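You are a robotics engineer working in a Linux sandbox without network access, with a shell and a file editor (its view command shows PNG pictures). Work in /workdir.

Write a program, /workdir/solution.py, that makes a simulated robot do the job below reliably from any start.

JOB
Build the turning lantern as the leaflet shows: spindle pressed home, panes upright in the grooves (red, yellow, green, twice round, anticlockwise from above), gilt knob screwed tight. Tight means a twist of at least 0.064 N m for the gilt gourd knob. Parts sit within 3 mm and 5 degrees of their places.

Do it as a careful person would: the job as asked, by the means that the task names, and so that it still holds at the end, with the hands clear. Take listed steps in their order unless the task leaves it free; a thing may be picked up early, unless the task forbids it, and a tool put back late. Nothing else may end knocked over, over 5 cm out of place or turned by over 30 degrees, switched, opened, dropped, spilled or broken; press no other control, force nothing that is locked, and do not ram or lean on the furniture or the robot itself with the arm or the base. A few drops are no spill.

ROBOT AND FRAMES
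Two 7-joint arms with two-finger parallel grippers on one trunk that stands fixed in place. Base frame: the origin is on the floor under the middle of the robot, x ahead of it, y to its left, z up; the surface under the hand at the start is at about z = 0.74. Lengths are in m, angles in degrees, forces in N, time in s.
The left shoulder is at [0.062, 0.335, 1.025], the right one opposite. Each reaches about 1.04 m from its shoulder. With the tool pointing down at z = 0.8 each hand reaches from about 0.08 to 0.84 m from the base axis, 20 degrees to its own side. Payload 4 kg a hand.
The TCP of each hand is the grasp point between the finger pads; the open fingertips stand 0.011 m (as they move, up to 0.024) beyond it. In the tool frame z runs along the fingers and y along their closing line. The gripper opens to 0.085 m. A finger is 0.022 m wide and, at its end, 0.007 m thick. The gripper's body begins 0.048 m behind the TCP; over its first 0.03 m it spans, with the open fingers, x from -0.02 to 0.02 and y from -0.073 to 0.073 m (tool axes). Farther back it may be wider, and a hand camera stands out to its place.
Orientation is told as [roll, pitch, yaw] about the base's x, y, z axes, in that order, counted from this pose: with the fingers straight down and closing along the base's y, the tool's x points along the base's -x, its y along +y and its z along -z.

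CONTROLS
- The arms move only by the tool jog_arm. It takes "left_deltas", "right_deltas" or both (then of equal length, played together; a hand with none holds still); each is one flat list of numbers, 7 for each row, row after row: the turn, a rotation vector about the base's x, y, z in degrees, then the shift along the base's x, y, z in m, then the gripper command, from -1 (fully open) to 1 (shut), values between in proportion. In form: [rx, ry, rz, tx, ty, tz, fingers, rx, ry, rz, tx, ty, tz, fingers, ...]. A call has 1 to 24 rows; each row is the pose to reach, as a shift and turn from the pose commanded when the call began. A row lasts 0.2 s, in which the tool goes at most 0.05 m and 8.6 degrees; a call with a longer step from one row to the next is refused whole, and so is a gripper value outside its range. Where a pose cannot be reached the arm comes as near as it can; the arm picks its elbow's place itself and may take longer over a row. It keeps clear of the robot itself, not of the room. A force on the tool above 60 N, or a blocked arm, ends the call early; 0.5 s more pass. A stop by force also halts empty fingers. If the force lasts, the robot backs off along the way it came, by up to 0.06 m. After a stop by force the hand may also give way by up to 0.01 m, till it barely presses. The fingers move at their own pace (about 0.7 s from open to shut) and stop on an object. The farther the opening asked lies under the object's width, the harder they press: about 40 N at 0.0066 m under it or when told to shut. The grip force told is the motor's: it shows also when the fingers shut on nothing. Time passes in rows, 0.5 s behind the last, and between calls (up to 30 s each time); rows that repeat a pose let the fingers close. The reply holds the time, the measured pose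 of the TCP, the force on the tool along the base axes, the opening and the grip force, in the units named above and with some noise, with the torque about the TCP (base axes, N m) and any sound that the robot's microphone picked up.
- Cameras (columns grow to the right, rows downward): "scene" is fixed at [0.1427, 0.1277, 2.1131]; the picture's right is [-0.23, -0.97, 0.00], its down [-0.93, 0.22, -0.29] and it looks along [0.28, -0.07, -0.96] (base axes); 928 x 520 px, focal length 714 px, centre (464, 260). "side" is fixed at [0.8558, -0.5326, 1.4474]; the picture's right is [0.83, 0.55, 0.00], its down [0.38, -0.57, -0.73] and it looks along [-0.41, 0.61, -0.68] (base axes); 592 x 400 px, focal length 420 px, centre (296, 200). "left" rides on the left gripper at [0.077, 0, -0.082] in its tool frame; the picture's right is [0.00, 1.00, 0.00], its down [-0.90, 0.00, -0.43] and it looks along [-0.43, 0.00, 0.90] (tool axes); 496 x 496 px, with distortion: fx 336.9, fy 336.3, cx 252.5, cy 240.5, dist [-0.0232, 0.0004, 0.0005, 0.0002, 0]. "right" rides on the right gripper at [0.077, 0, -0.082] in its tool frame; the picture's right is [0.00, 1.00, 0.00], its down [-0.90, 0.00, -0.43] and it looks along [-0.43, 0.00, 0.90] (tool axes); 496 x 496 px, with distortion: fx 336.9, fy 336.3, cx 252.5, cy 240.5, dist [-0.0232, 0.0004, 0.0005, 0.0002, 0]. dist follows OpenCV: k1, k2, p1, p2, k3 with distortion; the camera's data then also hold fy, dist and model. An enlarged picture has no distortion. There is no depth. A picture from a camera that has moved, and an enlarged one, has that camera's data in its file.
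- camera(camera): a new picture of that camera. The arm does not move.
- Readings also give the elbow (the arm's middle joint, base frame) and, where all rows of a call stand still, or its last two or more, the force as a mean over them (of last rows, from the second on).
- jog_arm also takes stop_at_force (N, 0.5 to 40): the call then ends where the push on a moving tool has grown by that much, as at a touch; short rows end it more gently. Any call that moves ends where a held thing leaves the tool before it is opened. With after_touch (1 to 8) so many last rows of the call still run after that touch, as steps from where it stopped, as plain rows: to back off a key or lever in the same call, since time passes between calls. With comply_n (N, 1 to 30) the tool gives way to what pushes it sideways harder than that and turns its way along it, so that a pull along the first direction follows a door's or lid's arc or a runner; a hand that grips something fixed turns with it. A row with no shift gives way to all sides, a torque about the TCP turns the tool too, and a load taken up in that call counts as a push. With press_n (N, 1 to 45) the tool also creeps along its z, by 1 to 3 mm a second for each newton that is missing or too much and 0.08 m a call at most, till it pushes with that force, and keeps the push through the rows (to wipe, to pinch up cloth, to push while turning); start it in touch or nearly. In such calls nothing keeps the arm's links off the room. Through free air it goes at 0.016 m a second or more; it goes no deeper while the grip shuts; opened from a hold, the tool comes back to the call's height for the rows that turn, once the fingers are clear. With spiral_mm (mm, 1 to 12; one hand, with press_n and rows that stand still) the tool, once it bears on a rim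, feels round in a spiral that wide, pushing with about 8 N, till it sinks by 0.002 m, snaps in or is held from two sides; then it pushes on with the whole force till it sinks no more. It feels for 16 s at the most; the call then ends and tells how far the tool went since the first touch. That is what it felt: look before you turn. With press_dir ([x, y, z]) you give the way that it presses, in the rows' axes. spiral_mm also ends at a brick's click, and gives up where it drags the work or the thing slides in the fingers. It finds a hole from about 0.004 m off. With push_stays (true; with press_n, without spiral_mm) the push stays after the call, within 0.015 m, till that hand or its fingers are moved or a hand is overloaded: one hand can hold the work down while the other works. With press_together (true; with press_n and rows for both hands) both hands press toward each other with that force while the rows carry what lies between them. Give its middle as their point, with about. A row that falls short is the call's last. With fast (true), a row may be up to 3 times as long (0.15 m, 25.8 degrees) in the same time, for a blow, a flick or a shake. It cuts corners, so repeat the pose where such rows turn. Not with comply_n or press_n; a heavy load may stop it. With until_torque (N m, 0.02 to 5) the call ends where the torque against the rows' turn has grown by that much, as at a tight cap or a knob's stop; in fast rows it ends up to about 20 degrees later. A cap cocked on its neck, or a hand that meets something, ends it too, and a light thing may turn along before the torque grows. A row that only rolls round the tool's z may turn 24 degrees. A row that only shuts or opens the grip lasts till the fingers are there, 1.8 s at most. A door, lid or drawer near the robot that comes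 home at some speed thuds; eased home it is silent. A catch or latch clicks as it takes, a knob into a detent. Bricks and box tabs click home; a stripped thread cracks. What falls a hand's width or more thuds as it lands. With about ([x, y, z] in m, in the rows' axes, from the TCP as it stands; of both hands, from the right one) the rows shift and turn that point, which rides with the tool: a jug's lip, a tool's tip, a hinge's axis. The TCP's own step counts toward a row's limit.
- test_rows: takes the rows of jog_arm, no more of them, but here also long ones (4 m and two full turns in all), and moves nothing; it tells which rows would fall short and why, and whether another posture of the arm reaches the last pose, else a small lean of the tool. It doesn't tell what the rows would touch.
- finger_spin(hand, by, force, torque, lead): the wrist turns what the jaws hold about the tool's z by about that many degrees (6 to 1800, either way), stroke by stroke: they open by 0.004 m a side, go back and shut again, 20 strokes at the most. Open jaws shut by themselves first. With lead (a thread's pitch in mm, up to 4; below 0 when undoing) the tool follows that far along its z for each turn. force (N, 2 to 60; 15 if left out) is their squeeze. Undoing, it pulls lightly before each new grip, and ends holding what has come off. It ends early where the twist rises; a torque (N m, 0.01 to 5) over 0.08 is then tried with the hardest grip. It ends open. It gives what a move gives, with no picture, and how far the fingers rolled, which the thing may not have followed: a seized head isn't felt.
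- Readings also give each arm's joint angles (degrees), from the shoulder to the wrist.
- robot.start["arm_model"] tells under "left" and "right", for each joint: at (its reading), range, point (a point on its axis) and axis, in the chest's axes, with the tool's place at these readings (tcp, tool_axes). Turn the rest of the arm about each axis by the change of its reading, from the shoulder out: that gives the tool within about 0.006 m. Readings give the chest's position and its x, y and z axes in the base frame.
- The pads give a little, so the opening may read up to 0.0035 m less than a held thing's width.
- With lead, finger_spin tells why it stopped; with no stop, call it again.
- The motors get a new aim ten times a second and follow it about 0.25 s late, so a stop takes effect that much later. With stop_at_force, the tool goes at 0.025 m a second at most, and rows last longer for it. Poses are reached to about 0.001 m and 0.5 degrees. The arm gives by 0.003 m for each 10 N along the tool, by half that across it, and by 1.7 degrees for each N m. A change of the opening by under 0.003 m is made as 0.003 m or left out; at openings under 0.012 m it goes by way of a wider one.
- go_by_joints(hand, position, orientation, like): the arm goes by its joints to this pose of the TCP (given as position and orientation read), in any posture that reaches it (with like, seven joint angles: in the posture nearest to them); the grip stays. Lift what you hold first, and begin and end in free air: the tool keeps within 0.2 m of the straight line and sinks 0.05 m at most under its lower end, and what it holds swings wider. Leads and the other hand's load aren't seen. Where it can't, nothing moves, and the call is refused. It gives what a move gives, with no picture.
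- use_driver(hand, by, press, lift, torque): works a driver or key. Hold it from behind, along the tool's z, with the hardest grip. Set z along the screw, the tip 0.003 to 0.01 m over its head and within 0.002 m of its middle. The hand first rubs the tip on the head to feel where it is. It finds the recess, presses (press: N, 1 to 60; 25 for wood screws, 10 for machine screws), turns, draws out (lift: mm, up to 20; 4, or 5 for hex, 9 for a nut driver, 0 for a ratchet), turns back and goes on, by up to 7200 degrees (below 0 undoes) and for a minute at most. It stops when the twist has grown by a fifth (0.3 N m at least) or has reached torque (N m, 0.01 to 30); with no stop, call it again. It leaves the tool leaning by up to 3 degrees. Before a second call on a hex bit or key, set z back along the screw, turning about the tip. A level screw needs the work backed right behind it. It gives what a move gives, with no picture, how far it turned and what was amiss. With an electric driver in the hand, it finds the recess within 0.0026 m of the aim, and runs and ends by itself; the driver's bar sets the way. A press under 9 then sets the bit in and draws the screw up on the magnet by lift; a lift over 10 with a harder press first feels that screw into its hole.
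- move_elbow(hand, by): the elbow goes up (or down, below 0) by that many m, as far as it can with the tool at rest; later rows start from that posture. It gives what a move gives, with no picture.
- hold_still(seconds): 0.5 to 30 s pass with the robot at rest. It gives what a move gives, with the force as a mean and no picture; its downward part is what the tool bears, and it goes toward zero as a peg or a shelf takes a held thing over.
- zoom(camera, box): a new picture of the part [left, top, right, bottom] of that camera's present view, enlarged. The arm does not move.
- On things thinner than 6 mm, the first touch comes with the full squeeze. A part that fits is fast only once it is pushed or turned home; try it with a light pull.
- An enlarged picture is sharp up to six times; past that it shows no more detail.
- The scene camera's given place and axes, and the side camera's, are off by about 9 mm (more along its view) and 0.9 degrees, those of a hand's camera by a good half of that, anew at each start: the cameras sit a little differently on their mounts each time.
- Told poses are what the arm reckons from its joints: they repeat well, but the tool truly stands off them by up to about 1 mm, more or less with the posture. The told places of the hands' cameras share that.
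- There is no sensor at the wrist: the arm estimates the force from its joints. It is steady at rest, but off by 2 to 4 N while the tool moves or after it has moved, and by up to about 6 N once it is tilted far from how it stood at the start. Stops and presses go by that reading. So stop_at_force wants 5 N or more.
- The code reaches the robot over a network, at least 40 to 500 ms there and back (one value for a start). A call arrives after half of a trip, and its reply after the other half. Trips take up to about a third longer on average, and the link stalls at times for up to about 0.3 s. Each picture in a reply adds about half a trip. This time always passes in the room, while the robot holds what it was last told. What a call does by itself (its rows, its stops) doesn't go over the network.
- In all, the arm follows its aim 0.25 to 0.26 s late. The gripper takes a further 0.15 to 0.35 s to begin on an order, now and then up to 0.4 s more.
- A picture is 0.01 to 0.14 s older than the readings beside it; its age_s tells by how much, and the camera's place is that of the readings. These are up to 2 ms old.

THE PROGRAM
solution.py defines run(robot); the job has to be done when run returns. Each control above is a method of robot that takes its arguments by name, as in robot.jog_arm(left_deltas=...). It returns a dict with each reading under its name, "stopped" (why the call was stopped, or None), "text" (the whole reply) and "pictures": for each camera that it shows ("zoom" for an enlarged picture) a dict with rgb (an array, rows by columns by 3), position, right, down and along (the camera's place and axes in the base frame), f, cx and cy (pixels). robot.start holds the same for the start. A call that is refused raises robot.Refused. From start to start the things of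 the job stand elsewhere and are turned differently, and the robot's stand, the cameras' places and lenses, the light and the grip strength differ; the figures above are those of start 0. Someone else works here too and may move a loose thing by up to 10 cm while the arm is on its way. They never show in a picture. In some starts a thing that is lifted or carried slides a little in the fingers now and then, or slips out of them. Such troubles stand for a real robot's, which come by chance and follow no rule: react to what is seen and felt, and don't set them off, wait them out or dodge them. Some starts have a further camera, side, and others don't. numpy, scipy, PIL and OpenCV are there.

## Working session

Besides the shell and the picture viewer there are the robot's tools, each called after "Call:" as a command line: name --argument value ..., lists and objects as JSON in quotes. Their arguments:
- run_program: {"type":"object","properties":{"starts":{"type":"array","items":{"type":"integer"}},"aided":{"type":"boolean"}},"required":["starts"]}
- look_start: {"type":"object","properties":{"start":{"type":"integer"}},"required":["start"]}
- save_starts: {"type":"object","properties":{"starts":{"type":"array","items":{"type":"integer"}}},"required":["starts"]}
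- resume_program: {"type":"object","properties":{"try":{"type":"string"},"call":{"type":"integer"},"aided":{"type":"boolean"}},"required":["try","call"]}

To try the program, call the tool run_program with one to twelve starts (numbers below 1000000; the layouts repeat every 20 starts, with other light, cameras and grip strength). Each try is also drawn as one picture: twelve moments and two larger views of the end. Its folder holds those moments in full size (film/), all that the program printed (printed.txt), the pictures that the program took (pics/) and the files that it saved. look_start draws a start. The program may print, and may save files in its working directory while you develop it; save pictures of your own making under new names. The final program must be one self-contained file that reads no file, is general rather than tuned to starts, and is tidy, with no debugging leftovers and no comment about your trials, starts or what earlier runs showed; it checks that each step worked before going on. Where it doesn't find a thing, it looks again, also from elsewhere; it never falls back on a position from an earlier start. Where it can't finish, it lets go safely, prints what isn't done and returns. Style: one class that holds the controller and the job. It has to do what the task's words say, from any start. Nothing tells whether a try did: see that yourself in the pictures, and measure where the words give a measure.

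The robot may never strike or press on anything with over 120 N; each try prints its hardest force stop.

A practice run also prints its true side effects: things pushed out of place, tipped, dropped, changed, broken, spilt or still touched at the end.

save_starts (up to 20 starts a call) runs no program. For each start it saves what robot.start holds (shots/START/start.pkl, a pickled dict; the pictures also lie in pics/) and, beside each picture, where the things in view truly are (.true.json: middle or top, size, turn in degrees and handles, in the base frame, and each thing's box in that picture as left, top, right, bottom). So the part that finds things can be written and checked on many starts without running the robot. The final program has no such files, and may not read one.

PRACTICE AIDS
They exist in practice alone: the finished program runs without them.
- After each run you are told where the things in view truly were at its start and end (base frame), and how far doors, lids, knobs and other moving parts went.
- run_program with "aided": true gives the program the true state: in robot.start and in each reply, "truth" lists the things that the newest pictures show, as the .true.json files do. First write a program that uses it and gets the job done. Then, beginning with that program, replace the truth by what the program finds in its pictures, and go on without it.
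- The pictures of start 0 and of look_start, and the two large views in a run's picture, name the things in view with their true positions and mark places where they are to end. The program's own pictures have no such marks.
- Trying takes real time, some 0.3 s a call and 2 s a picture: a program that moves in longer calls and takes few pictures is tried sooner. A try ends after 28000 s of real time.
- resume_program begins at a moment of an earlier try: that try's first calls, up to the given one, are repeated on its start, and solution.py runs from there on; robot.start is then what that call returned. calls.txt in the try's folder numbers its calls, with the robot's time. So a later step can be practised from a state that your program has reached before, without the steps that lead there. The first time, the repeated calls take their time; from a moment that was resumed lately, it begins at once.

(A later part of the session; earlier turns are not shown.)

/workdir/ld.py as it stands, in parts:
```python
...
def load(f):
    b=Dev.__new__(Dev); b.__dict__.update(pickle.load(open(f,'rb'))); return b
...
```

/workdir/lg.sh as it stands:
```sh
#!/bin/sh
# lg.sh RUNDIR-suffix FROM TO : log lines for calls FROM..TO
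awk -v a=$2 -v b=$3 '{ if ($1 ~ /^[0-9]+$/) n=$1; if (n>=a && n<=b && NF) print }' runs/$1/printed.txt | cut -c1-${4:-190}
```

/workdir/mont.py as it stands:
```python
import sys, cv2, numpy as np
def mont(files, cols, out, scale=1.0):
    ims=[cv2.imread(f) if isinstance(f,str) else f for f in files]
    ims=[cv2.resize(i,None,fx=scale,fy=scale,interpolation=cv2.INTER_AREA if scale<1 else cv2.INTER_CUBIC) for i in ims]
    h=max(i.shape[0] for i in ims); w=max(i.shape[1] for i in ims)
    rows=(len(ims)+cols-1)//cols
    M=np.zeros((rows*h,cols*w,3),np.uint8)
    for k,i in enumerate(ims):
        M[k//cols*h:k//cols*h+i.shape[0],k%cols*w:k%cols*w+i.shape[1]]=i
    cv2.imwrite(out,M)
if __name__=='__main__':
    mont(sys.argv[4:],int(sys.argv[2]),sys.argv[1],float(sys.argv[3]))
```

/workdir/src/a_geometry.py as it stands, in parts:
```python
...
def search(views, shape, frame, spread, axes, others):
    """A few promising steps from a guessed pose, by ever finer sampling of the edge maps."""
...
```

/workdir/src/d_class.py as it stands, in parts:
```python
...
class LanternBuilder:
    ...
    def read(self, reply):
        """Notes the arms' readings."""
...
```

Call:
run_program --starts '[64,68,71,72]'

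```text
start 64: the program ran to its end; ended at 199 s after 76 calls; force stops 0; side effects: none; picture: runs/038_start64/film.png
truly, at the start (base frame, m): lantern base middle [0.504, 0.05, 0.758], turned 124.0 degrees; battery tea light middle [0.273, -0.008, 0.757], turned -91.0 degrees; battery tea light middle [0.33, 0.108, 0.757], turned -104.0 degrees; battery tea light middle [0.328, 0.023, 0.757], turned 101.0 degrees; paper carp wheel middle [0.375, -0.148, 0.768], turned -90.0 degrees; grooved lantern post middle [0.562, 0.401, 0.818], turned -104.0 degrees; grooved lantern post middle [0.549, 0.347, 0.818], turned -104.0 degrees; grooved lantern post middle [0.536, 0.294, 0.818], turned -104.0 degrees; grooved lantern post middle [0.621, 0.386, 0.818], turned -104.0 degrees; grooved lantern post middle [0.607, 0.333, 0.818], turned -104.0 degrees; grooved lantern post middle [0.594, 0.279, 0.818], turned -104.0 degrees; red lantern pane middle [0.473, -0.192, 0.798], turned -76.0 degrees; yellow lantern pane middle [0.496, -0.285, 0.798], turned -76.0 degrees; green lantern pane middle [0.526, -0.179, 0.798], turned -76.0 degrees; red lantern pane middle [0.55, -0.272, 0.798], turned -76.0 degrees; yellow lantern pane middle [0.58, -0.166, 0.798], turned -76.0 degrees
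truly, at the end (base frame, m): lantern base middle [0.504, 0.05, 0.758], turned 124.0 degrees; battery tea light middle [0.273, -0.008, 0.757], turned -91.0 degrees; battery tea light middle [0.33, 0.108, 0.757], turned -104.0 degrees; battery tea light middle [0.328, 0.023, 0.757], turned 101.0 degrees; paper carp wheel middle [0.375, -0.148, 0.768], turned -90.0 degrees; grooved lantern post middle [0.562, 0.401, 0.818], turned -104.0 degrees; grooved lantern post middle [0.549, 0.347, 0.818], turned -104.0 degrees; grooved lantern post middle [0.536, 0.294, 0.818], turned -104.0 degrees; grooved lantern post middle [0.621, 0.386, 0.818], turned -104.0 degrees; grooved lantern post middle [0.607, 0.333, 0.818], turned -104.0 degrees; grooved lantern post middle [0.594, 0.279, 0.818], turned -104.0 degrees; red lantern pane middle [0.473, -0.192, 0.798], turned -76.0 degrees; yellow lantern pane middle [0.496, -0.285, 0.798], turned -76.0 degrees; green lantern pane middle [0.526, -0.179, 0.798], turned -76.0 degrees; red lantern pane middle [0.55, -0.272, 0.798], turned -76.0 degrees; yellow lantern pane middle [0.58, -0.166, 0.798], turned -76.0 degrees

start 68: the program ran to its end; ended at 163 s after 76 calls; force stops 0; side effects: none; picture: runs/038_start68/film.png
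truly, at the start (base frame, m): lantern base middle [0.516, -0.05, 0.758], turned 164.0 degrees; battery tea light middle [0.275, 0.097, 0.757], turned -48.0 degrees; battery tea light middle [0.492, 0.161, 0.757], turned 7.0 degrees; battery tea light middle [0.371, 0.157, 0.757], turned -54.0 degrees; paper carp wheel middle [0.288, -0.16, 0.768], turned 103.0 degrees; grooved lantern post middle [0.518, 0.376, 0.818], turned -96.0 degrees; grooved lantern post middle [0.513, 0.321, 0.818], turned -96.0 degrees; grooved lantern post middle [0.508, 0.267, 0.818], turned -96.0 degrees; grooved lantern post middle [0.578, 0.37, 0.818], turned -96.0 degrees; grooved lantern post middle [0.573, 0.316, 0.818], turned -96.0 degrees; grooved lantern post middle [0.567, 0.261, 0.818], turned -96.0 degrees; red lantern pane middle [0.386, -0.226, 0.798], turned -96.0 degrees; yellow lantern pane middle [0.375, -0.322, 0.798], turned -96.0 degrees; green lantern pane middle [0.44, -0.232, 0.798], turned -96.0 degrees; red lantern pane middle [0.43, -0.328, 0.798], turned -96.0 degrees; yellow lantern pane middle [0.495, -0.238, 0.798], turned -96.0 degrees
truly, at the end (base frame, m): lantern base middle [0.516, -0.05, 0.758], turned 164.0 degrees; battery tea light middle [0.508, -0.078, 0.772], turned -5.0 degrees; battery tea light middle [0.492, 0.161, 0.757], turned 7.0 degrees; battery tea light middle [0.371, 0.157, 0.757], turned -54.0 degrees; paper carp wheel middle [0.288, -0.16, 0.768], turned 103.0 degrees; grooved lantern post middle [0.518, 0.376, 0.818], turned -96.0 degrees; grooved lantern post middle [0.513, 0.321, 0.818], turned -96.0 degrees; grooved lantern post middle [0.508, 0.267, 0.818], turned -96.0 degrees; grooved lantern post middle [0.578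, 0.37, 0.818], turned -96.0 degrees; grooved lantern post middle [0.573, 0.316, 0.818], turned -96.0 degrees; grooved lantern post middle [0.567, 0.261, 0.818], turned -96.0 degrees; red lantern pane middle [0.386, -0.226, 0.798], turned -96.0 degrees; yellow lantern pane middle [0.375, -0.322, 0.798], turned -96.0 degrees; green lantern pane middle [0.44, -0.232, 0.798], turned -96.0 degrees; red lantern pane middle [0.43, -0.328, 0.798], turned -96.0 degrees; yellow lantern pane middle [0.495, -0.238, 0.798], turned -96.0 degrees

start 71: the program ran to its end; ended at 153 s after 76 calls; force stops 0; side effects: lantern light1 is still touched; picture: runs/038_start71/film.png
truly, at the start (base frame, m): lantern base middle [0.585, 0.092, 0.758], turned 90.0 degrees; battery tea light middle [0.382, 0.142, 0.757], turned 106.0 degrees; battery tea light middle [0.371, 0.206, 0.757], turned 173.0 degrees; battery tea light middle [0.442, 0.017, 0.757], turned 18.0 degrees; paper carp wheel middle [0.379, -0.1, 0.768], turned -88.0 degrees; grooved lantern post middle [0.548, 0.452, 0.818], turned -95.0 degrees; grooved lantern post middle [0.543, 0.397, 0.818], turned -95.0 degrees; grooved lantern post middle [0.539, 0.342, 0.818], turned -95.0 degrees; grooved lantern post middle [0.608, 0.447, 0.818], turned -95.0 degrees; grooved lantern post middle [0.603, 0.392, 0.818], turned -95.0 degrees; grooved lantern post middle [0.599, 0.337, 0.818], turned -95.0 degrees; red lantern pane middle [0.475, -0.135, 0.798], turned -93.0 degrees; yellow lantern pane middle [0.47, -0.231, 0.798], turned -93.0 degrees; green lantern pane middle [0.53, -0.138, 0.798], turned -93.0 degrees; red lantern pane middle [0.525, -0.234, 0.798], turned -93.0 degrees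; yellow lantern pane middle [0.585, -0.141, 0.798], turned -93.0 degrees
truly, at the end (base frame, m): lantern base middle [0.585, 0.092, 0.758], turned 90.0 degrees; battery tea light middle [0.6, 0.119, 0.772], turned 137.0 degrees; battery tea light middle [0.289, 0.155, 0.758], turned 178.0 degrees; battery tea light middle [0.556, 0.092, 0.772], turned -27.0 degrees; paper carp wheel middle [0.379, -0.1, 0.768], turned -88.0 degrees; grooved lantern post middle [0.548, 0.452, 0.818], turned -95.0 degrees; grooved lantern post middle [0.543, 0.397, 0.818], turned -95.0 degrees; grooved lantern post middle [0.539, 0.342, 0.818], turned -95.0 degrees; grooved lantern post middle [0.608, 0.447, 0.818], turned -95.0 degrees; grooved lantern post middle [0.603, 0.392, 0.818], turned -95.0 degrees; grooved lantern post middle [0.599, 0.337, 0.818], turned -95.0 degrees; red lantern pane middle [0.475, -0.135, 0.798], turned -93.0 degrees; yellow lantern pane middle [0.47, -0.231, 0.798], turned -93.0 degrees; green lantern pane middle [0.53, -0.138, 0.798], turned -93.0 degrees; red lantern pane middle [0.525, -0.234, 0.798], turned -93.0 degrees; yellow lantern pane middle [0.585, -0.141, 0.798], turned -93.0 degrees

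start 72: the program ran to its end; ended at 156 s after 76 calls; force stops 0; side effects: lantern light2 is still touched; picture: runs/038_start72/film.png
truly, at the start (base frame, m): lantern base middle [0.496, -0.063, 0.758], turned 90.0 degrees; battery tea light middle [0.238, -0.291, 0.757], turned -74.0 degrees; battery tea light middle [0.251, -0.095, 0.757], turned 1.0 degrees; battery tea light middle [0.266, -0.407, 0.757], turned 86.0 degrees; paper carp wheel middle [0.374, -0.246, 0.768], turned 134.0 degrees; grooved lantern post middle [0.551, 0.25, 0.818], turned -90.0 degrees; grooved lantern post middle [0.551, 0.195, 0.818], turned -90.0 degrees; grooved lantern post middle [0.551, 0.14, 0.818], turned -90.0 degrees; grooved lantern post middle [0.611, 0.25, 0.818], turned -90.0 degrees; grooved lantern post middle [0.611, 0.195, 0.818], turned -90.0 degrees; grooved lantern post middle [0.611, 0.14, 0.818], turned -90.0 degrees; red lantern pane middle [0.48, -0.311, 0.798], turned -94.0 degrees; yellow lantern pane middle [0.473, -0.406, 0.798], turned -94.0 degrees; green lantern pane middle [0.535, -0.315, 0.798], turned -94.0 degrees; red lantern pane middle [0.528, -0.411, 0.798], turned -94.0 degrees; yellow lantern pane middle [0.59, -0.319, 0.798], turned -94.0 degrees
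truly, at the end (base frame, m): lantern base middle [0.497, -0.063, 0.758], turned 90.0 degrees; battery tea light middle [0.238, -0.291, 0.757], turned -74.0 degrees; battery tea light middle [0.251, -0.095, 0.757], turned 1.0 degrees; battery tea light middle [0.512, -0.036, 0.807], turned -113.0 degrees; paper carp wheel middle [0.374, -0.246, 0.768], turned 134.0 degrees; grooved lantern post middle [0.551, 0.25, 0.818], turned -90.0 degrees; grooved lantern post middle [0.551, 0.195, 0.818], turned -90.0 degrees; grooved lantern post middle [0.551, 0.14, 0.818], turned -90.0 degrees; grooved lantern post middle [0.611, 0.25, 0.818], turned -90.0 degrees; grooved lantern post middle [0.611, 0.195, 0.818], turned -90.0 degrees; grooved lantern post middle [0.611, 0.14, 0.818], turned -90.0 degrees; red lantern pane middle [0.48, -0.311, 0.798], turned -94.0 degrees; yellow lantern pane middle [0.473, -0.406, 0.798], turned -94.0 degrees; green lantern pane middle [0.535, -0.315, 0.798], turned -94.0 degrees; red lantern pane middle [0.528, -0.411, 0.798], turned -94.0 degrees; yellow lantern pane middle [0.59, -0.319, 0.798], turned -94.0 degrees
```

```bash
cd /workdir && ./lg.sh 038_start64 1 30 170; echo; ./lg.sh 038_start68 1 76 200 | grep -v "jog\|go_"
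```

```text
   1   11.7   go_ l 0  [460.1 399.8 1100.3|0.0 0.0 -90.0] w85.3 g0 F [-0.2, -2.1, -2.6] j3 0 j7 -79 
   2   24.1   go_ r 0  [460.2 -399.8 1099.3|0.3 0.0 90.2] w85.3 g0 F [0.5, 0.6, -0.6] j3 1 j7 -79 
   5   24.1 SURVEY leaflet [670.0 85.0 740.0|0.0 0.0 0.0]; base [487.0 61.0 740.0|0.0 0.0 36.0]; roof [322.0 397.0 740.0|0.0 0.0 56.0]; post rack [560.0 345.0 740.0|0.0 0
   6   37.9   jog l 11  [525.6 51.8 929.3|-0.1 0.1 -102.7] w85.3 g0 F [-1.5, 3.2, 1.1] j3 -7 j7 -111 
   7   37.9   fit#1 base [503.2 56.5 749.9|-0.1 -0.0 34.0] step [1.4, 5.6, 9.9, -0.1, -0.0, 2.0] sup 0.28 t0.4
   7   37.9   fit#2 base [504.7 56.7 752.1|0.2 0.0 94.2] step [5.7, 0.1, 12.1, 0.2, 0.0, 2.2] sup 0.39 t0.3
   8   42.6   jog l 12  [487.6 61.6 1000.8|0.0 0.1 -172.6] w85.3 g0 F [0.5, 1.2, -0.9] j3 -24 j7 -49 
   9   42.6   fit#3 base [509.1 48.1 753.6|0.1 0.2 33.8] step [0.6, 0.9, 13.6, 0.1, 0.2, 1.8] sup 0.32 t0.4
   9   42.6   fit#4 base [510.2 48.8 753.9|0.1 0.1 93.7] step [1.8, -1.2, 13.9, 0.1, 0.1, 1.7] sup 0.45 t0.3
  10   47.2   jog l 12  [554.0 71.6 929.5|0.2 -0.4 117.0] w85.3 g0 F [-2.2, 0.7, 0.5] j3 -38 j7 16 
  11   47.2   fit#5 base [504.8 40.7 748.6|-0.2 -0.1 34.0] step [1.4, -6.1, 8.6, -0.2, -0.1, -2.0] sup 0.32 t0.4
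  11   47.2   fit#6 base [506.1 43.4 750.2|-0.1 0.0 94.2] step [-2.0, -5.8, 10.2, -0.1, 0.0, -1.8] sup 0.41 t0.3
  12   51.9   jog l 13  [464.7 99.8 989.9|-0.4 0.1 36.9] w85.3 g0 F [-1.9, 1.7, 0.4] j3 -65 j7 83 
  13   51.9   fit#7 base [496.6 46.7 755.6|0.4 -0.1 33.8] step [-3.4, 1.3, 15.6, 0.4, -0.1, 1.8] sup 0.53 t0.4
  13   51.9   fit#8 base [496.6 46.7 755.9|0.1 -0.4 93.8] step [-0.6, 3.6, 15.9, 0.1, -0.4, 1.8] sup 0.73 t0.2
  14   54.9   jog l 4  [495.8 46.8 930.1|0.3 0.1 36.4] w85.3 g0 F [-1.6, 2.4, 0.2] j3 -58 j7 80 
  15   54.9   fit#9 base [497.5 44.7 750.3|-0.0 -0.0 34.1] step [-4.9, -1.4, 10.3, -0.0, -0.0, -1.9] sup 0.30 t0.4
  15   54.9   fit#10 base [497.5 44.9 751.4|-0.2 0.1 94.2] step [-3.5, 3.5, 11.4, -0.2, 0.1, -1.8] sup 0.37 t0.3
  16   61.5   jog l 22  [525.7 39.1 930.6|0.2 0.2 -162.3] w85.3 g0 F [-1.3, 1.1, 0.6] j3 -18 j7 -58 
  17   64.3   jog l 10  [535.5 37.9 929.7|-0.3 -0.4 -103.5] w85.3 g0 F [-0.9, 1.3, -0.4] j3 -4 j7 -109 
  18   64.3   fit#11 base [503.5 57.3 750.0|-0.1 0.0 34.2] step [1.8, 4.3, 10.0, -0.1, 0.0, -1.8] sup 0.28 t0.4
  18   64.3   fit#12 base [506.1 57.3 751.3|-0.2 0.0 94.2] step [4.4, -2.0, 11.3, -0.2, 0.0, -1.8] sup 0.38 t0.2
  19   68.8   jog l 12  [496.8 47.2 1000.3|0.2 0.1 -173.7] w85.3 g0 F [-0.5, -1.5, -0.4] j3 -23 j7 -48 
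  20   68.8   fit#13 base [511.1 48.8 755.3|-0.0 -0.1 34.0] step [3.3, 0.5, 15.3, -0.0, -0.1, 2.0] sup 0.36 t0.4
  20   68.8   fit#14 base [511.0 49.1 754.5|-0.0 -0.0 94.0] step [2.3, -2.5, 14.5, -0.0, -0.0, 2.0] sup 0.46 t0.2
  21   73.4   jog l 12  [555.0 71.3 929.3|-0.1 -0.2 117.6] w85.3 g0 F [-1.5, -0.7, -0.7] j3 -37 j7 16 
  22   73.4   fit#15 base [506.3 43.4 749.2|-0.2 -0.1 34.3] step [4.9, -5.7, 9.2, -0.2, -0.1, -1.7] sup 0.31 t0.4
  22   73.4   fit#16 base [505.9 43.1 750.0|0.0 0.1 94.5] step [-2.6, -6.6, 10.0, 0.0, 0.1, -1.5] sup 0.40 t0.3
  23   78.3   jog l 13  [463.9 99.8 990.3|-0.3 0.4 36.6] w85.3 g0 F [-0.6, 1.9, 0.7] j3 -63 j7 85 
  24   78.3   fit#17 base [496.9 46.1 754.0|0.1 0.2 33.9] step [-4.8, 1.7, 14.0, 0.1, 0.2, 1.9] sup 0.35 t0.4
  24   78.3   fit#18 base [496.9 46.6 756.2|0.1 -0.3 93.8] step [-0.4, 5.0, 16.2, 0.1, -0.3, 1.8] sup 0.73 t0.2
  25   81.3   jog l 4  [497.3 46.6 928.9|0.5 -0.1 36.6] w85.3 g0 F [-2.2, -0.3, 0.0] j3 -56 j7 81 
  26   81.3   fit#19 base [495.6 47.0 745.2|0.2 0.3 33.8] step [-5.2, 1.8, 5.2, 0.2, 0.3, -2.2] sup 0.26 t0.4
  26   81.3   fit#20 base [498.4 44.9 752.2|-0.0 0.2 93.4] step [-3.4, 2.8, 12.2, 0.0, 0.2, -2.6] sup 0.36 t0.3
  26   81.3 TROUBLE the left camera could not be calibrated @ prepare
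  27   83.9   jog l 2  [497.2 46.0 975.0|0.3 -0.1 36.6] w85.3 g0 F [-2.9, 0.6, -1.9] j3 -57 j7 83 
  28   93.0   go_ l 0  [460.3 400.3 1100.0|-0.2 0.0 -90.0] w85.3 g0 F [-0.2, -0.4, -0.8] j3 0 j7 -79 
  29   94.0   go_ r 0  [460.2 -399.7 1099.4|0.3 0.0 90.2] w85.3 g0 F [1.0, 1.0, 0.3] j3 1 j7 -79 

   5   16.2 SURVEY leaflet [695.0 -5.0 740.0|0.0 0.0 0.0]; base [496.0 -53.0 740.0|0.0 0.0 16.0]; roof [331.0 367.0 740.0|0.0 0.0 8.0]; post rack [520.0 310.0 740.0|0.0 0.0 -6.0]; pane rack [435.0 -29
   7   30.6   fit#1 base [519.3 -52.1 745.0|-0.0 0.2 14.6] step [1.5, 0.5, 5.0, -0.0, 0.2, -1.4] sup 0.79 t0.4
   7   30.6   fit#2 base [519.3 -52.1 745.0|0.1 0.1 74.6] step [1.2, -1.0, 5.0, 0.1, 0.1, -1.4] sup 0.60 t0.2
   9   35.2   fit#3 base [515.4 -53.7 745.0|0.1 0.1 14.7] step [0.2, 0.4, 5.0, 0.1, 0.1, -1.3] sup 0.80 t0.4
   9   35.2   fit#4 base [515.4 -53.7 745.0|0.2 -0.1 74.6] step [0.5, 0.1, 5.0, 0.1, -0.1, -1.4] sup 0.61 t0.3
  11   39.8   fit#5 base [512.9 -51.0 744.7|0.2 -0.1 14.5] step [-0.8, -1.2, 4.7, 0.2, -0.1, -1.5] sup 0.79 t0.4
  11   39.8   fit#6 base [512.9 -51.0 744.5|-0.1 -0.2 74.5] step [-1.4, 0.2, 4.5, -0.1, -0.2, -1.5] sup 0.58 t0.2
  13   44.5   fit#7 base [515.8 -47.1 745.0|-0.0 -0.2 14.6] step [-1.1, 0.2, 5.0, -0.0, -0.2, -1.4] sup 0.80 t0.4
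  13   44.5   fit#8 base [515.8 -47.1 744.8|-0.2 -0.0 74.6] step [-0.4, 1.0, 4.8, -0.2, -0.0, -1.4] sup 0.57 t0.2
  15   47.6   fit#9 base [515.0 -47.3 744.7|-0.0 -0.2 14.7] step [-0.9, 0.0, 4.7, -0.0, -0.2, -1.3] sup 0.79 t0.4
  15   47.6   fit#10 base [515.0 -47.4 744.5|-0.2 -0.1 74.7] step [-0.4, 0.8, 4.5, -0.2, -0.1, -1.3] sup 0.57 t0.2
  15   47.6 MOUNT left True [-4.1 -0.8 4.5|0.4 0.1 0.1] [516.4 -50.4 740.0|0.0 0.0 14.6]
  19   60.5   fit#11 base [516.8 -59.2 741.8|-0.1 -0.2 13.8] step [0.7, 1.1, 1.8, -0.1, -0.2, 1.8] sup 0.76 t0.4
  19   60.5   fit#12 base [516.9 -59.3 741.5|-0.2 -0.1 73.8] step [1.2, -0.1, 1.5, -0.2, -0.1, 1.8] sup 0.55 t0.2
  21   63.6   fit#13 base [518.1 -60.0 742.4|-0.1 -0.3 13.8] step [-0.9, -0.5, 2.4, -0.1, -0.3, -2.2] sup 0.75 t0.4
  21   63.6   fit#14 base [518.1 -60.0 742.2|-0.4 -0.1 73.8] step [-0.9, 0.5, 2.2, -0.4, -0.0, -2.2] sup 0.55 t0.2
  23   68.3   fit#15 base [524.1 -49.9 741.9|0.4 -0.1 13.8] step [0.0, 0.1, 1.9, 0.4, -0.1, 1.8] sup 0.75 t0.4
  23   68.3   fit#16 base [524.1 -49.9 741.8|0.1 -0.4 73.8] step [0.1, 0.0, 1.8, 0.1, -0.4, 1.8] sup 0.57 t0.2
  25   72.8   fit#17 base [517.2 -41.1 742.0|0.3 0.2 13.8] step [-1.1, -1.0, 2.0, 0.3, 0.2, 1.8] sup 0.77 t0.4
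  25   72.8   fit#18 base [517.1 -41.1 741.9|0.2 -0.1 73.9] step [-1.4, 0.5, 1.9, 0.2, -0.1, 1.9] sup 0.58 t0.2
  27   77.3   fit#19 base [507.1 -44.5 742.8|-0.2 0.4 13.8] step [0.1, 0.6, 2.8, -0.2, 0.4, -2.2] sup 0.77 t0.4
  27   77.3   fit#20 base [507.1 -44.6 742.8|0.3 0.3 73.8] step [0.5, 0.2, 2.8, 0.3, 0.3, -2.2] sup 0.54 t0.2
  27   77.3 MOUNT right True [-3.6 6.9 5.9|-0.1 0.8 -0.2] [515.0 -50.3 740.0|0.0 0.0 14.4]
  32   87.1 SURVEY leaflet [715.0 0.0 740.0|0.0 0.0 0.0]; base [515.0 -50.3 740.0|0.0 0.0 14.4]; roof [349.0 370.0 740.0|0.0 0.0 8.0]; post rack [540.0 315.0 740.0|0.0 0.0 -6.0]; pane rack [430.0 -280
  32   87.1 INSTALL tea light
  34   99.3   fit#21 tea light [274.3 96.4 740.0|0.0 0.0 0.0] step [-2.7, -0.6, 0.0, 0.0, 0.0, 0.0] sup 0.72 t0.2
  34   99.3   fit#22 tea light [274.3 96.4 740.0|0.0 0.0 0.0] step [-0.7, -0.1, 0.0, 0.0, -0.0, -0.0] sup 0.72 t0.1
  41  112.7   fit#23 base [516.2 -50.1 740.0|0.0 0.0 14.5] step [1.2, -0.1, -0.0, -0.0, 0.0, 0.2] sup 0.69 t0.3
  42  112.7   fit#24 tea light HELD [0.7 0.4 -33.1|0.3 0.1 150.0] step [0.7, 0.5, -0.7, -0.3, 0.0, -0.0] sup 0.46 t0.3
  42  112.7   fit#25 tea light HELD [1.6 0.2 -34.0|-0.1 0.6 150.0] step [1.2, 0.3, 11.4, -0.2, -0.6, 0.0] sup 0.47 t0.3
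  47  121.1   fit#26 tea light [507.4 -81.2 751.5|-0.5 0.3 44.3] step [-2.2, -1.0, -3.5, -0.5, 0.3, 0.0] sup 0.46 t0.4
  49  123.0   fit#27 base [516.1 -50.0 740.0|0.0 0.0 14.5] step [-0.1, 0.1, 0.0, 0.0, 0.0, 0.0] sup 0.78 t0.3
  50  123.0   fit#28 tea light [506.8 -81.4 750.4|-0.1 2.4 44.3] step [-2.6, -0.9, -12.6, -0.1, 2.4, 0.0] sup 0.57 t0.4
  50  123.0 TROUBLE the tea light does not sit in its seat @ check_seat < check_seat < install < install
  51  125.8 INSTALL tea light
  54  132.6   fit#29 tea light [506.4 -75.2 750.2|0.1 1.6 44.3] step [4.1, 4.7, 0.0, 0.2, -0.8, 0.0] sup 0.38 t0.3
  55  132.6   fit#30 base [515.0 -49.8 740.0|0.0 0.0 14.3] step [-1.0, 0.5, 0.0, -0.0, -0.0, -0.2] sup 0.70 t0.3
  57  135.4   fit#31 tea light [506.6 -74.9 750.1|0.1 1.8 44.1] step [5.1, 3.7, 0.0, 0.2, -0.6, 0.0] sup 0.38 t0.4
  58  135.4   fit#32 base [515.1 -49.9 740.0|0.0 0.0 14.4] step [0.0, -0.1, 0.0, 0.0, 0.0, 0.1] sup 0.70 t0.3
  60  138.3   fit#33 tea light [506.8 -75.1 750.1|0.2 1.8 44.2] step [5.1, 3.6, 0.0, 0.3, -0.6, 0.0] sup 0.38 t0.3
  61  138.3   fit#34 base [515.2 -49.8 740.0|0.0 0.0 14.3] step [0.2, -0.0, 0.0, 0.0, 0.0, -0.1] sup 0.71 t0.3
  63  141.1   fit#35 tea light [506.7 -75.1 750.1|0.2 1.8 44.1] step [4.8, 3.7, 0.0, 0.3, -0.6, 0.0] sup 0.38 t0.3
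  63  141.1 TROUBLE the tea light is not where it was seen @ miss < look_again < take < fetch < install < install
  64  143.0 INSTALL tea light
  66  144.8   fit#36 tea light [507.0 -79.6 740.0|0.0 0.0 0.0] step [1.2, 1.6, 0.0, -0.0, 0.0, 0.0] sup 0.27 t0.3
  67  144.8   fit#37 tea light [506.2 -77.8 740.0|0.0 0.0 0.0] step [0.4, 3.4, -0.0, 0.0, -0.0, -0.0] sup 0.35 t0.2
share 0.80
  76  160.0 COVER [508.7 -84.0 777.1|20.6 29.3 -39.4]
  76  160.0   fit#38 tea light [503.9 -74.6 759.4|7.7 18.6 -41.9] step [-3.1, 0.4, -3.5, -11.8, -10.9, 0.4] sup 0.45 t0.6
  76  160.0   fit#39 tea light [506.1 -83.6 780.8|161.5 -26.8 137.6] step [2.8, -0.7, 15.0, 0.7, -3.2, 1.7] sup 0.42 t0.5
  76  160.0 FALLEN True tea light None [506.4 -80.1 775.9|7.7 18.6 -41.9]
  76  160.0 RESCUE 2.20 right w36.0 usual [0.0 0.0 32.4|0.0 0.0 -60.0] lean 20
  76  160.0 RESCUE 2.20 right w36.0 usual [0.0 0.0 32.4|0.0 0.0 -60.0] lean 20
Traceback (most recent call last):
  File "solution.py", line 2141, in run
    DEV_MAIN(b)
    ~~~~~~~~^^^
  File "solution.py", line 2159, in DEV_MAIN
    b.limit=75; b.build()
                ~~~~~~~^^
  File "solution.py", line 2027, in build
    self.assemble()
    ~~~~~~~~~~~~~^^
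  File "solution.py", line 2106, in assemble
    super().assemble(); s.log('ALL-DONE')
    ~~~~~~~~~~~~~~~~^^
  File "solution.py", line 2041, in assemble
    self.persist(self.install, kind)
    ~~~~~~~~~~~~^^^^^^^^^^^^^^^^^^^^
  File "solution.py", line 2101, in persist
    return super().persist(logged,*a)
           ~~~~~~~~~~~~~~~^^^^^^^^^^^
  File "solution.py", line 2018, in persist
    return step(*arguments)
  File "solution.py", line 2098, in logged
    try: return step(*a)
                ~~~~^^^^
  File "solution.py", line 2095, in install
    s.log('INSTALL',kind); s.save(); return super().install(kind)
                                            ~~~~~~~~~~~~~~~^^^^^^
  File "solution.py", line 1996, in install
    arm = self.fetch(part)
  File "solution.py", line 1795, in fetch
    return self.rescue(part)
           ~~~~~~~~~~~^^^^^^
  File "solution.py", line 1666, in rescue
    self.take(arm, part, narrowed(plan, [hand]))
    ~~~~~~~~~^^^^^^^^^^^^^^^^^^^^^^^^^^^^^^^^^^^
  File "solution.py", line 1453, in take
    self.travel(arm, best @ shift(0, 0, back), plan.opening)
    ~~~~~~~~~~~^^^^^^^^^^^^^^^^^^^^^^^^^^^^^^^^^^^^^^^^^^^^^
  File "solution.py", line 1103, in travel
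    self.go(arm, target, opening)
    ~~~~~~~^^^^^^^^^^^^^^^^^^^^^^
  File "solution.py", line 1132, in go
    if self.follow(arm, frames):
       ~~~~~~~~~~~^^^^^^^^^^^^^
  File "solution.py", line 1040, in follow
  File "solution.py", line 2066, in call
    if s.n>s.limit: raise KeyError('dev limit')
                    ^^^^^^^^^^^^^^^^^^^^^^^^^^^
KeyError: 'dev limit'
```

```bash
cd /workdir && R=runs/038_start68; python3 mont.py /tmp/m.png 4 0.8 $R/fit021a.jpg $R/fit024a.jpg $R/fit026a.jpg $R/fit028a.jpg $R/pics/$(ls $R/pics | grep zoom.png | sed -n 15p) $R/pics/$(ls $R/pics | grep zoom.png | sed -n 17p) $R/pics/$(ls $R/pics | grep zoom.png | sed -n 18p) $R/pics/$(ls $R/pics | grep zoom.png | sed -n 20p);  ./lg.sh 038_start71 26 76 170 | grep -v "jog\|go_" | head -50;  ./lg.sh 038_start72 26 76 170 | grep -v "jog\|go_" | head -50
```

```text
  27   78.7   fit#19 base [575.8 85.6 745.4|-0.0 0.1 0.5] step [-0.0, 0.7, 5.4, -0.0, 0.1, 0.5] sup 0.58 t0.4
  27   78.7   fit#20 base [575.8 85.7 745.5|0.0 0.1 60.5] step [0.6, 0.4, 5.5, 0.0, 0.1, 0.5] sup 0.79 t0.3
  27   78.7 MOUNT right True [9.5 0.8 6.9|-0.3 0.0 0.3] [584.7 91.9 740.0|0.0 0.0 60.2]
  32   88.0 SURVEY leaflet [725.0 20.0 740.0|0.0 0.0 6.0]; base [584.7 91.9 740.0|0.0 0.0 60.2]; roof [400.0 418.0 740.0|0.0 0.0 4.0]; post rack [575.0 390.0 740.0|0.0 0.
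  32   88.0 INSTALL tea light
  34   98.5   fit#21 tea light [375.7 206.8 740.0|0.0 0.0 0.0] step [-0.3, 1.8, -0.0, -0.0, 0.0, -0.0] sup 0.04 t0.3
  35   98.5   fit#22 tea light [380.6 201.6 740.0|0.0 0.0 0.0] step [4.6, -3.4, 0.0, 0.0, 0.0, 0.0] sup 0.06 t0.2
  35   98.5   fit#23 tea light [263.7 244.5 740.0|0.0 0.0 0.0] step [-2.8, 0.5, 0.0, 0.0, -0.0, -0.0] sup 0.22 t0.1
  37  100.8   fit#24 tea light [373.0 207.8 740.0|0.0 0.0 0.0] step [-3.0, 2.8, 0.0, 0.0, 0.0, -0.0] sup 0.04 t0.3
  38  100.8   fit#25 tea light [378.6 200.7 740.0|0.0 0.0 0.0] step [2.6, -4.3, -0.0, 0.0, -0.0, 0.0] sup 0.04 t0.2
  38  100.8   fit#26 tea light [382.1 140.9 740.0|0.0 0.0 0.0] step [0.1, -1.1, -0.0, 0.0, 0.0, -0.0] sup 0.84 t0.1
  38  100.8   fit#27 tea light [288.1 155.1 740.0|0.0 0.0 0.0] step [-3.9, -1.9, 0.0, -0.0, 0.0, 0.0] sup 0.80 t0.1
  40  103.9   fit#28 tea light [381.5 141.3 740.0|0.0 0.0 0.0] step [-0.6, 0.4, -0.0, 0.0, -0.0, -0.0] sup 0.66 t0.3
  40  103.9   fit#29 tea light [381.5 141.3 740.0|0.0 0.0 0.0] step [-0.1, -0.6, 0.0, 0.0, -0.0, -0.0] sup 0.66 t0.1
  47  115.3   fit#30 base [584.7 92.8 740.0|0.0 0.0 60.1] step [0.8, 0.4, 0.0, 0.0, -0.0, -0.1] sup 0.71 t0.3
  48  115.3   fit#31 tea light HELD [0.1 -0.1 -33.1|0.5 -0.3 150.0] step [0.2, 0.0, -0.7, -0.3, 0.5, -0.0] sup 0.52 t0.3
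  48  115.3   fit#32 tea light HELD [0.1 -0.1 -33.2|0.6 -0.3 150.0] step [0.4, 0.1, 12.1, -0.4, 0.5, 0.0] sup 0.51 t0.3
  53  121.9   fit#33 tea light [599.5 118.8 753.8|-0.1 -0.4 30.2] step [-0.2, 0.0, -1.2, -0.1, -0.4, 0.0] sup 0.60 t0.4
  53  121.9 SEATED tea light 0
  53  121.9 INSTALL tea light
  55  124.5   fit#34 tea light [442.0 16.7 740.0|0.0 0.0 0.0] step [-3.0, -2.3, 0.0, 0.0, 0.0, 0.0] sup 0.71 t0.3
  55  124.5   fit#35 tea light [442.0 16.7 740.0|0.0 0.0 0.0] step [-1.0, -0.3, 0.0, -0.0, 0.0, -0.0] sup 0.71 t0.2
  62  136.3   fit#36 base [585.3 93.0 740.0|0.0 0.0 60.2] step [0.4, -0.4, -0.0, 0.0, -0.0, 0.1] sup 0.73 t0.3
  63  136.3   fit#37 tea light HELD [0.7 -0.1 -32.8|-0.3 0.5 135.0] step [0.5, -0.1, -0.4, -0.1, -0.5, 0.0] sup 0.55 t0.3
  63  136.3   fit#38 tea light HELD [0.8 -0.1 -32.8|-0.3 0.5 135.0] step [0.4, -0.1, 12.5, -0.1, -0.6, 0.0] sup 0.55 t0.3
  68  143.1   fit#39 tea light [554.9 92.2 753.6|0.3 0.4 -45.0] step [0.2, -0.7, -1.4, 0.3, 0.4, 0.0] sup 0.61 t0.4
  68  143.1 SEATED tea light 1
  68  143.1 INSTALL tea light
  70  145.5   fit#40 tea light [386.4 140.5 740.0|0.0 0.0 0.0] step [1.4, -1.5, 0.0, -0.0, 0.0, -0.0] sup 0.05 t0.3
  71  145.5   fit#41 tea light [382.4 142.5 740.0|0.0 0.0 0.0] step [-2.6, 0.5, 0.0, -0.0, -0.0, 0.0] sup 0.04 t0.2
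  71  145.5   fit#42 tea light [290.5 156.1 740.0|0.0 0.0 0.0] step [-6.0, 2.1, 0.0, -0.0, 0.0, -0.0] sup 0.50 t0.1
  73  147.9   fit#43 tea light [288.6 155.4 740.0|0.0 0.0 0.0] step [-1.9, -0.7, -0.0, -0.0, 0.0, 0.0] sup 0.72 t0.2
  73  147.9   fit#44 tea light [288.6 155.4 740.0|0.0 0.0 0.0] step [-2.9, -0.2, -0.0, -0.0, -0.0, 0.0] sup 0.72 t0.1
Traceback (most recent call last):
  File "solution.py", line 2141, in run
    DEV_MAIN(b)
    ~~~~~~~~^^^
  File "solution.py", line 2159, in DEV_MAIN
    b.limit=75; b.build()
                ~~~~~~~^^
  File "solution.py", line 2027, in build
    self.assemble()
    ~~~~~~~~~~~~~^^
  File "solution.py", line 2106, in assemble
    super().assemble(); s.log('ALL-DONE')
    ~~~~~~~~~~~~~~~~^^
  File "solution.py", line 2041, in assemble
    self.persist(self.install, kind)
    ~~~~~~~~~~~~^^^^^^^^^^^^^^^^^^^^
  File "solution.py", line 2101, in persist
  27   72.0   fit#19 base [493.1 -58.4 747.0|0.4 0.0 0.4] step [-1.7, 0.4, 7.0, 0.4, 0.0, 0.4] sup 0.56 t0.4
Traceback (most recent call last):
  File "solution.py", line 2141, in run
    DEV_MAIN(b)
    ~~~~~~~~^^^
  File "solution.py", line 2159, in DEV_MAIN
    b.limit=75; b.build()
                ~~~~~~~^^
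  File "solution.py", line 2027, in build
    self.assemble()
    ~~~~~~~~~~~~~^^
  File "solution.py", line 2106, in assemble
    super().assemble(); s.log('ALL-DONE')
    ~~~~~~~~~~~~~~~~^^
  File "solution.py", line 2041, in assemble
    self.persist(self.install, kind)
    ~~~~~~~~~~~~^^^^^^^^^^^^^^^^^^^^
  File "solution.py", line 2101, in persist
    return super().persist(logged,*a)
           ~~~~~~~~~~~~~~~^^^^^^^^^^^
  File "solution.py", line 2018, in persist
    return step(*arguments)
  File "solution.py", line 2098, in logged
    try: return step(*a)
                ~~~~^^^^
  File "solution.py", line 2095, in install
```

View /tmp/m.png

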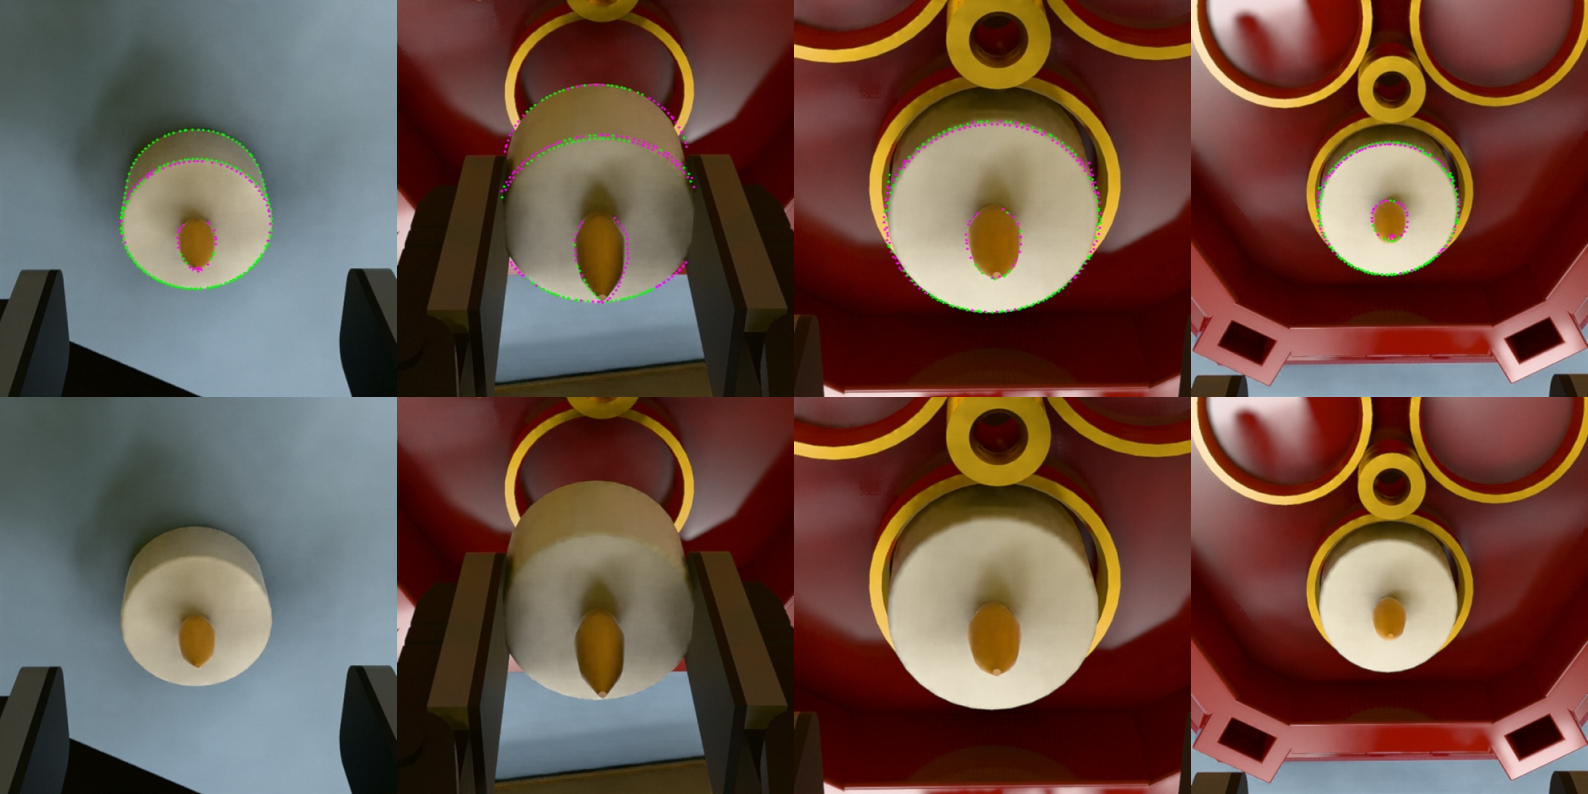

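```bash
cd /workdir && cat > t_st.py <<'E'
import sys,glob,collections
exec(open('ld.py').read())
G=collections.defaultdict(list)
for pat in sys.argv[1:]:
  for d in sorted(glob.glob(f'runs/{pat}*')):
    for f in sorted(glob.glob(d+'/fit*.pkl')):
        r=pickle.load(open(f,'rb')); sp=tuple(round(float(x),1) for x in r.spread)
        if r.held and sp[0]==1.5 and sp[1]==1: sp=(1.5,1,'slid')
        G[(r.kind,r.held,sp)].append((r.result.support,*(r.result.step*(1e3,1e3,1e3,1,1,1)),d[5:]+' '+f[-7:-4]))
for k in sorted(G,key=str):
    v=G[k]
    if len(v)<8: continue
    a=np.array([x[:7] for x in v]); good=a[a[:,0]>.3] if (a[:,0]>.3).any() else a
    print(f'{k[0]:9s} {"H" if k[1] else " "} {str(k[2]):34s} n{len(v):4d} sup p0/2/10/50',np.percentile(a[:,0],[0,2,10,50]).round(2),'z',np.percentile(good[:,3],[0,5,50,95,100]).round(1),'xy max %.1f'%np.linalg.norm(good[:,1:3],axis=1).max(),'tilt %.1f'%np.linalg.norm(good[:,4:6],axis=1).max())
E
python3 t_st.py 025 035 038; grep -h "^ *[0-9]* .*MOUNT" runs/019*/printed.txt runs/020*/printed.txt runs/025*/printed.txt runs/035*/printed.txt runs/038*/printed.txt | python3 -c "
import sys,re,numpy as np
a=np.array([[float(x) for x in re.search(r'\[(.*?)\]',l)[1].replace('|',' ').split()] for l in sys.stdin if 'True' in l]); print(len(a),a.mean(0).round(2),a.std(0).round(2),np.abs(a).max(0))"
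```

```text
base        (4.0, 4.0, 0.0, 0.0, 0.0, 2.0)     n 483 sup p0/2/10/50 [0.12 0.56 0.64 0.73] z [0. 0. 0. 0. 0.] xy max 4.9 tilt 0.0
base        (6.0, 6.0, 0.0, 0.0, 0.0, 4.0)     n  28 sup p0/2/10/50 [0.11 0.11 0.12 0.17] z [0. 0. 0. 0. 0.] xy max 8.8 tilt 0.0
base        (6.0, 6.0, 9.0, 0.7, 0.7, 3.0)     n 596 sup p0/2/10/50 [0.25 0.3  0.53 0.61] z [-11.5  -9.   -0.1  13.2  16.2] xy max 7.5 tilt 0.6
knob        (1.5, 1.5, 4.0, 2.0, 2.0, 0.0)     n 161 sup p0/2/10/50 [0.52 0.55 0.57 0.62] z [-2.4 -1.6 -0.9  0.3  1.1] xy max 3.2 tilt 1.7
knob        (5.0, 5.0, 0.0, 0.0, 0.0, 15.0)    n 401 sup p0/2/10/50 [0.08 0.1  0.14 0.28] z [0. 0. 0. 0. 0.] xy max 7.4 tilt 0.0
knob        (6.0, 6.0, 0.0, 0.0, 0.0, 0.0)     n 250 sup p0/2/10/50 [0.02 0.09 0.15 0.27] z [0. 0. 0. 0. 0.] xy max 6.3 tilt 0.0
knob      H (1.5, 0.7, 1.2, 0.7, 1.2, 0.0)     n  23 sup p0/2/10/50 [0.54 0.55 0.59 0.63] z [0.1 0.2 1.  1.5 2.3] xy max 1.5 tilt 1.3
knob      H (1.5, 1, 'slid')                   n  23 sup p0/2/10/50 [0.54 0.54 0.58 0.63] z [15.2 15.2 17.1 18.1 18.2] xy max 1.3 tilt 1.6
pane rack   (18.0, 18.0, 0.0, 0.0, 0.0, 6.0)   n  54 sup p0/2/10/50 [0.43 0.44 0.58 0.63] z [0. 0. 0. 0. 0.] xy max 11.6 tilt 0.0
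pane        (1.5, 1.5, 4.0, 2.0, 2.0, 2.0)     n 138 sup p0/2/10/50 [0.69 0.77 0.82 0.88] z [-0.5  0.2  1.1  2.9  3.7] xy max 1.7 tilt 1.4
pane        (4.0, 4.0, 0.0, 3.0, 0.3, 2.0)     n 141 sup p0/2/10/50 [0.57 0.65 0.77 0.83] z [0. 0. 0. 0. 0.] xy max 5.1 tilt 4.2
pane      H (1.5, 0.7, 1.2, 0.7, 1.2, 1.0)     n 139 sup p0/2/10/50 [0.59 0.62 0.68 0.77] z [-1.1 -0.4  0.4  1.   1.4] xy max 1.8 tilt 1.0
pane      H (1.5, 1, 'slid')                   n 139 sup p0/2/10/50 [0.58 0.61 0.68 0.76] z [ 0.3  9.1 13.4 15.6 17.4] xy max 1.7 tilt 1.9
post rack   (18.0, 18.0, 0.0, 0.0, 0.0, 6.0)   n  52 sup p0/2/10/50 [0.61 0.62 0.65 0.72] z [0. 0. 0. 0. 0.] xy max 11.9 tilt 0.0
post        (0.3, 0.3, 0.0, 1.5, 1.5, 1.5)     n 278 sup p0/2/10/50 [0.43 0.57 0.62 0.7 ] z [0. 0. 0. 0. 0.] xy max 0.6 tilt 1.0
post        (1.5, 1.5, 4.0, 2.0, 2.0, 2.0)     n 138 sup p0/2/10/50 [0.71 0.74 0.78 0.82] z [-1.4 -0.8 -0.3  0.2  0.8] xy max 0.9 tilt 0.6
post        (5.0, 5.0, 0.0, 1.0, 1.0, 2.0)     n 138 sup p0/2/10/50 [0.74 0.78 0.8  0.83] z [0. 0. 0. 0. 0.] xy max 1.6 tilt 0.3
post        (6.0, 6.0, 16.0, 8.0, 8.0, 15.0)   n  24 sup p0/2/10/50 [0.48 0.5  0.54 0.63] z [-5.  -5.  -0.   1.5  5.5] xy max 7.1 tilt 5.5
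post      H (1.5, 0.7, 1.2, 0.7, 1.2, 1.0)     n 142 sup p0/2/10/50 [0.61 0.69 0.73 0.79] z [-1.2 -0.7  0.   1.1  2. ] xy max 1.5 tilt 1.0
post      H (1.5, 1, 'slid')                   n 142 sup p0/2/10/50 [0.57 0.66 0.7  0.78] z [-5.6 14.4 20.2 22.4 26.4] xy max 1.5 tilt 1.7
roof        (1.5, 1.5, 4.0, 2.0, 2.0, 2.0)     n  23 sup p0/2/10/50 [0.61 0.62 0.64 0.68] z [-0.   0.3  0.6  1.1  1.3] xy max 1.1 tilt 0.4
roof        (2.0, 2.0, 1.0, 0.5, 0.5, 1.0)     n  23 sup p0/2/10/50 [0.5  0.5  0.51 0.57] z [0.2 0.3 0.5 0.9 1.2] xy max 0.6 tilt 0.6
roof        (6.0, 6.0, 0.0, 0.0, 0.0, 4.0)     n  51 sup p0/2/10/50 [0.05 0.06 0.57 0.67] z [0. 0. 0. 0. 0.] xy max 8.8 tilt 0.0
roof      H (1.5, 0.7, 1.2, 0.7, 1.2, 1.0)     n  25 sup p0/2/10/50 [0.34 0.37 0.58 0.66] z [-0.6 -0.3  0.7  1.3  1.4] xy max 1.1 tilt 0.6
roof      H (1.5, 1, 'slid')                   n  25 sup p0/2/10/50 [0.47 0.52 0.58 0.66] z [11.6 11.7 13.  13.6 13.7] xy max 1.2 tilt 0.7
spindle     (1.5, 1.5, 4.0, 2.0, 2.0, 0.0)     n  23 sup p0/2/10/50 [0.66 0.69 0.74 0.8 ] z [-2.1 -1.6 -0.7  0.5  0.6] xy max 1.2 tilt 1.3
spindle     (5.0, 5.0, 0.0, 1.0, 1.0, 0.0)     n  25 sup p0/2/10/50 [0.77 0.77 0.79 0.82] z [0. 0. 0. 0. 0.] xy max 1.4 tilt 0.5
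spindle   H (1.5, 0.7, 1.2, 0.7, 1.2, 0.0)     n  24 sup p0/2/10/50 [0.42 0.47 0.54 0.66] z [-1.1 -0.8 -0.5 -0.   0. ] xy max 0.9 tilt 0.8
spindle   H (1.5, 1, 'slid')                   n  24 sup p0/2/10/50 [0.47 0.47 0.49 0.61] z [-14.4  14.1  21.2  29.1  29.5] xy max 1.7 tilt 2.1
tea light   (1.5, 1.5, 4.0, 2.0, 2.0, 0.0)     n  76 sup p0/2/10/50 [0.46 0.51 0.57 0.6 ] z [-3.5 -1.8 -1.1 -0.5 -0.2] xy max 2.4 tilt 2.0
tea light   (5.0, 5.0, 0.0, 0.0, 0.0, 0.0)     n 192 sup p0/2/10/50 [0.02 0.04 0.28 0.71] z [ 0. -0. -0.  0.  0.] xy max 9.0 tilt 0.0
tea light H (1.5, 0.7, 1.2, 0.7, 1.2, 0.0)     n  77 sup p0/2/10/50 [0.42 0.45 0.51 0.6 ] z [-2.4 -0.7 -0.1  0.5  0.8] xy max 1.8 tilt 1.1
tea light H (1.5, 1, 'slid')                   n  77 sup p0/2/10/50 [0.44 0.47 0.51 0.6 ] z [10.2 11.9 12.7 13.4 13.6] xy max 2.1 tilt 1.5
wheel       (1.5, 1.5, 4.0, 2.0, 2.0, 0.0)     n  23 sup p0/2/10/50 [0.73 0.74 0.76 0.78] z [0.2 0.3 0.6 1.  1.3] xy max 0.8 tilt 0.5
wheel       (9.0, 9.0, 0.0, 0.0, 0.0, 0.0)     n  58 sup p0/2/10/50 [0.72 0.72 0.75 0.81] z [0. 0. 0. 0. 0.] xy max 7.6 tilt 0.0
wheel     H (1.5, 0.7, 1.2, 0.7, 1.2, 0.0)     n  24 sup p0/2/10/50 [0.68 0.68 0.7  0.75] z [-1.8 -0.5  0.3  0.8  1.1] xy max 1.4 tilt 0.8
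wheel     H (1.5, 1, 'slid')                   n  24 sup p0/2/10/50 [0.67 0.68 0.7  0.74] z [6.4 7.8 8.7 9.2 9.5] xy max 1.3 tilt 0.6
90 [ 0.3   0.09  0.52 -0.02  0.    0.01] [3.24 3.12 5.89 0.31 0.33 0.32] [ 9.5  7.1 16.2  0.8  0.8  1. ]
```

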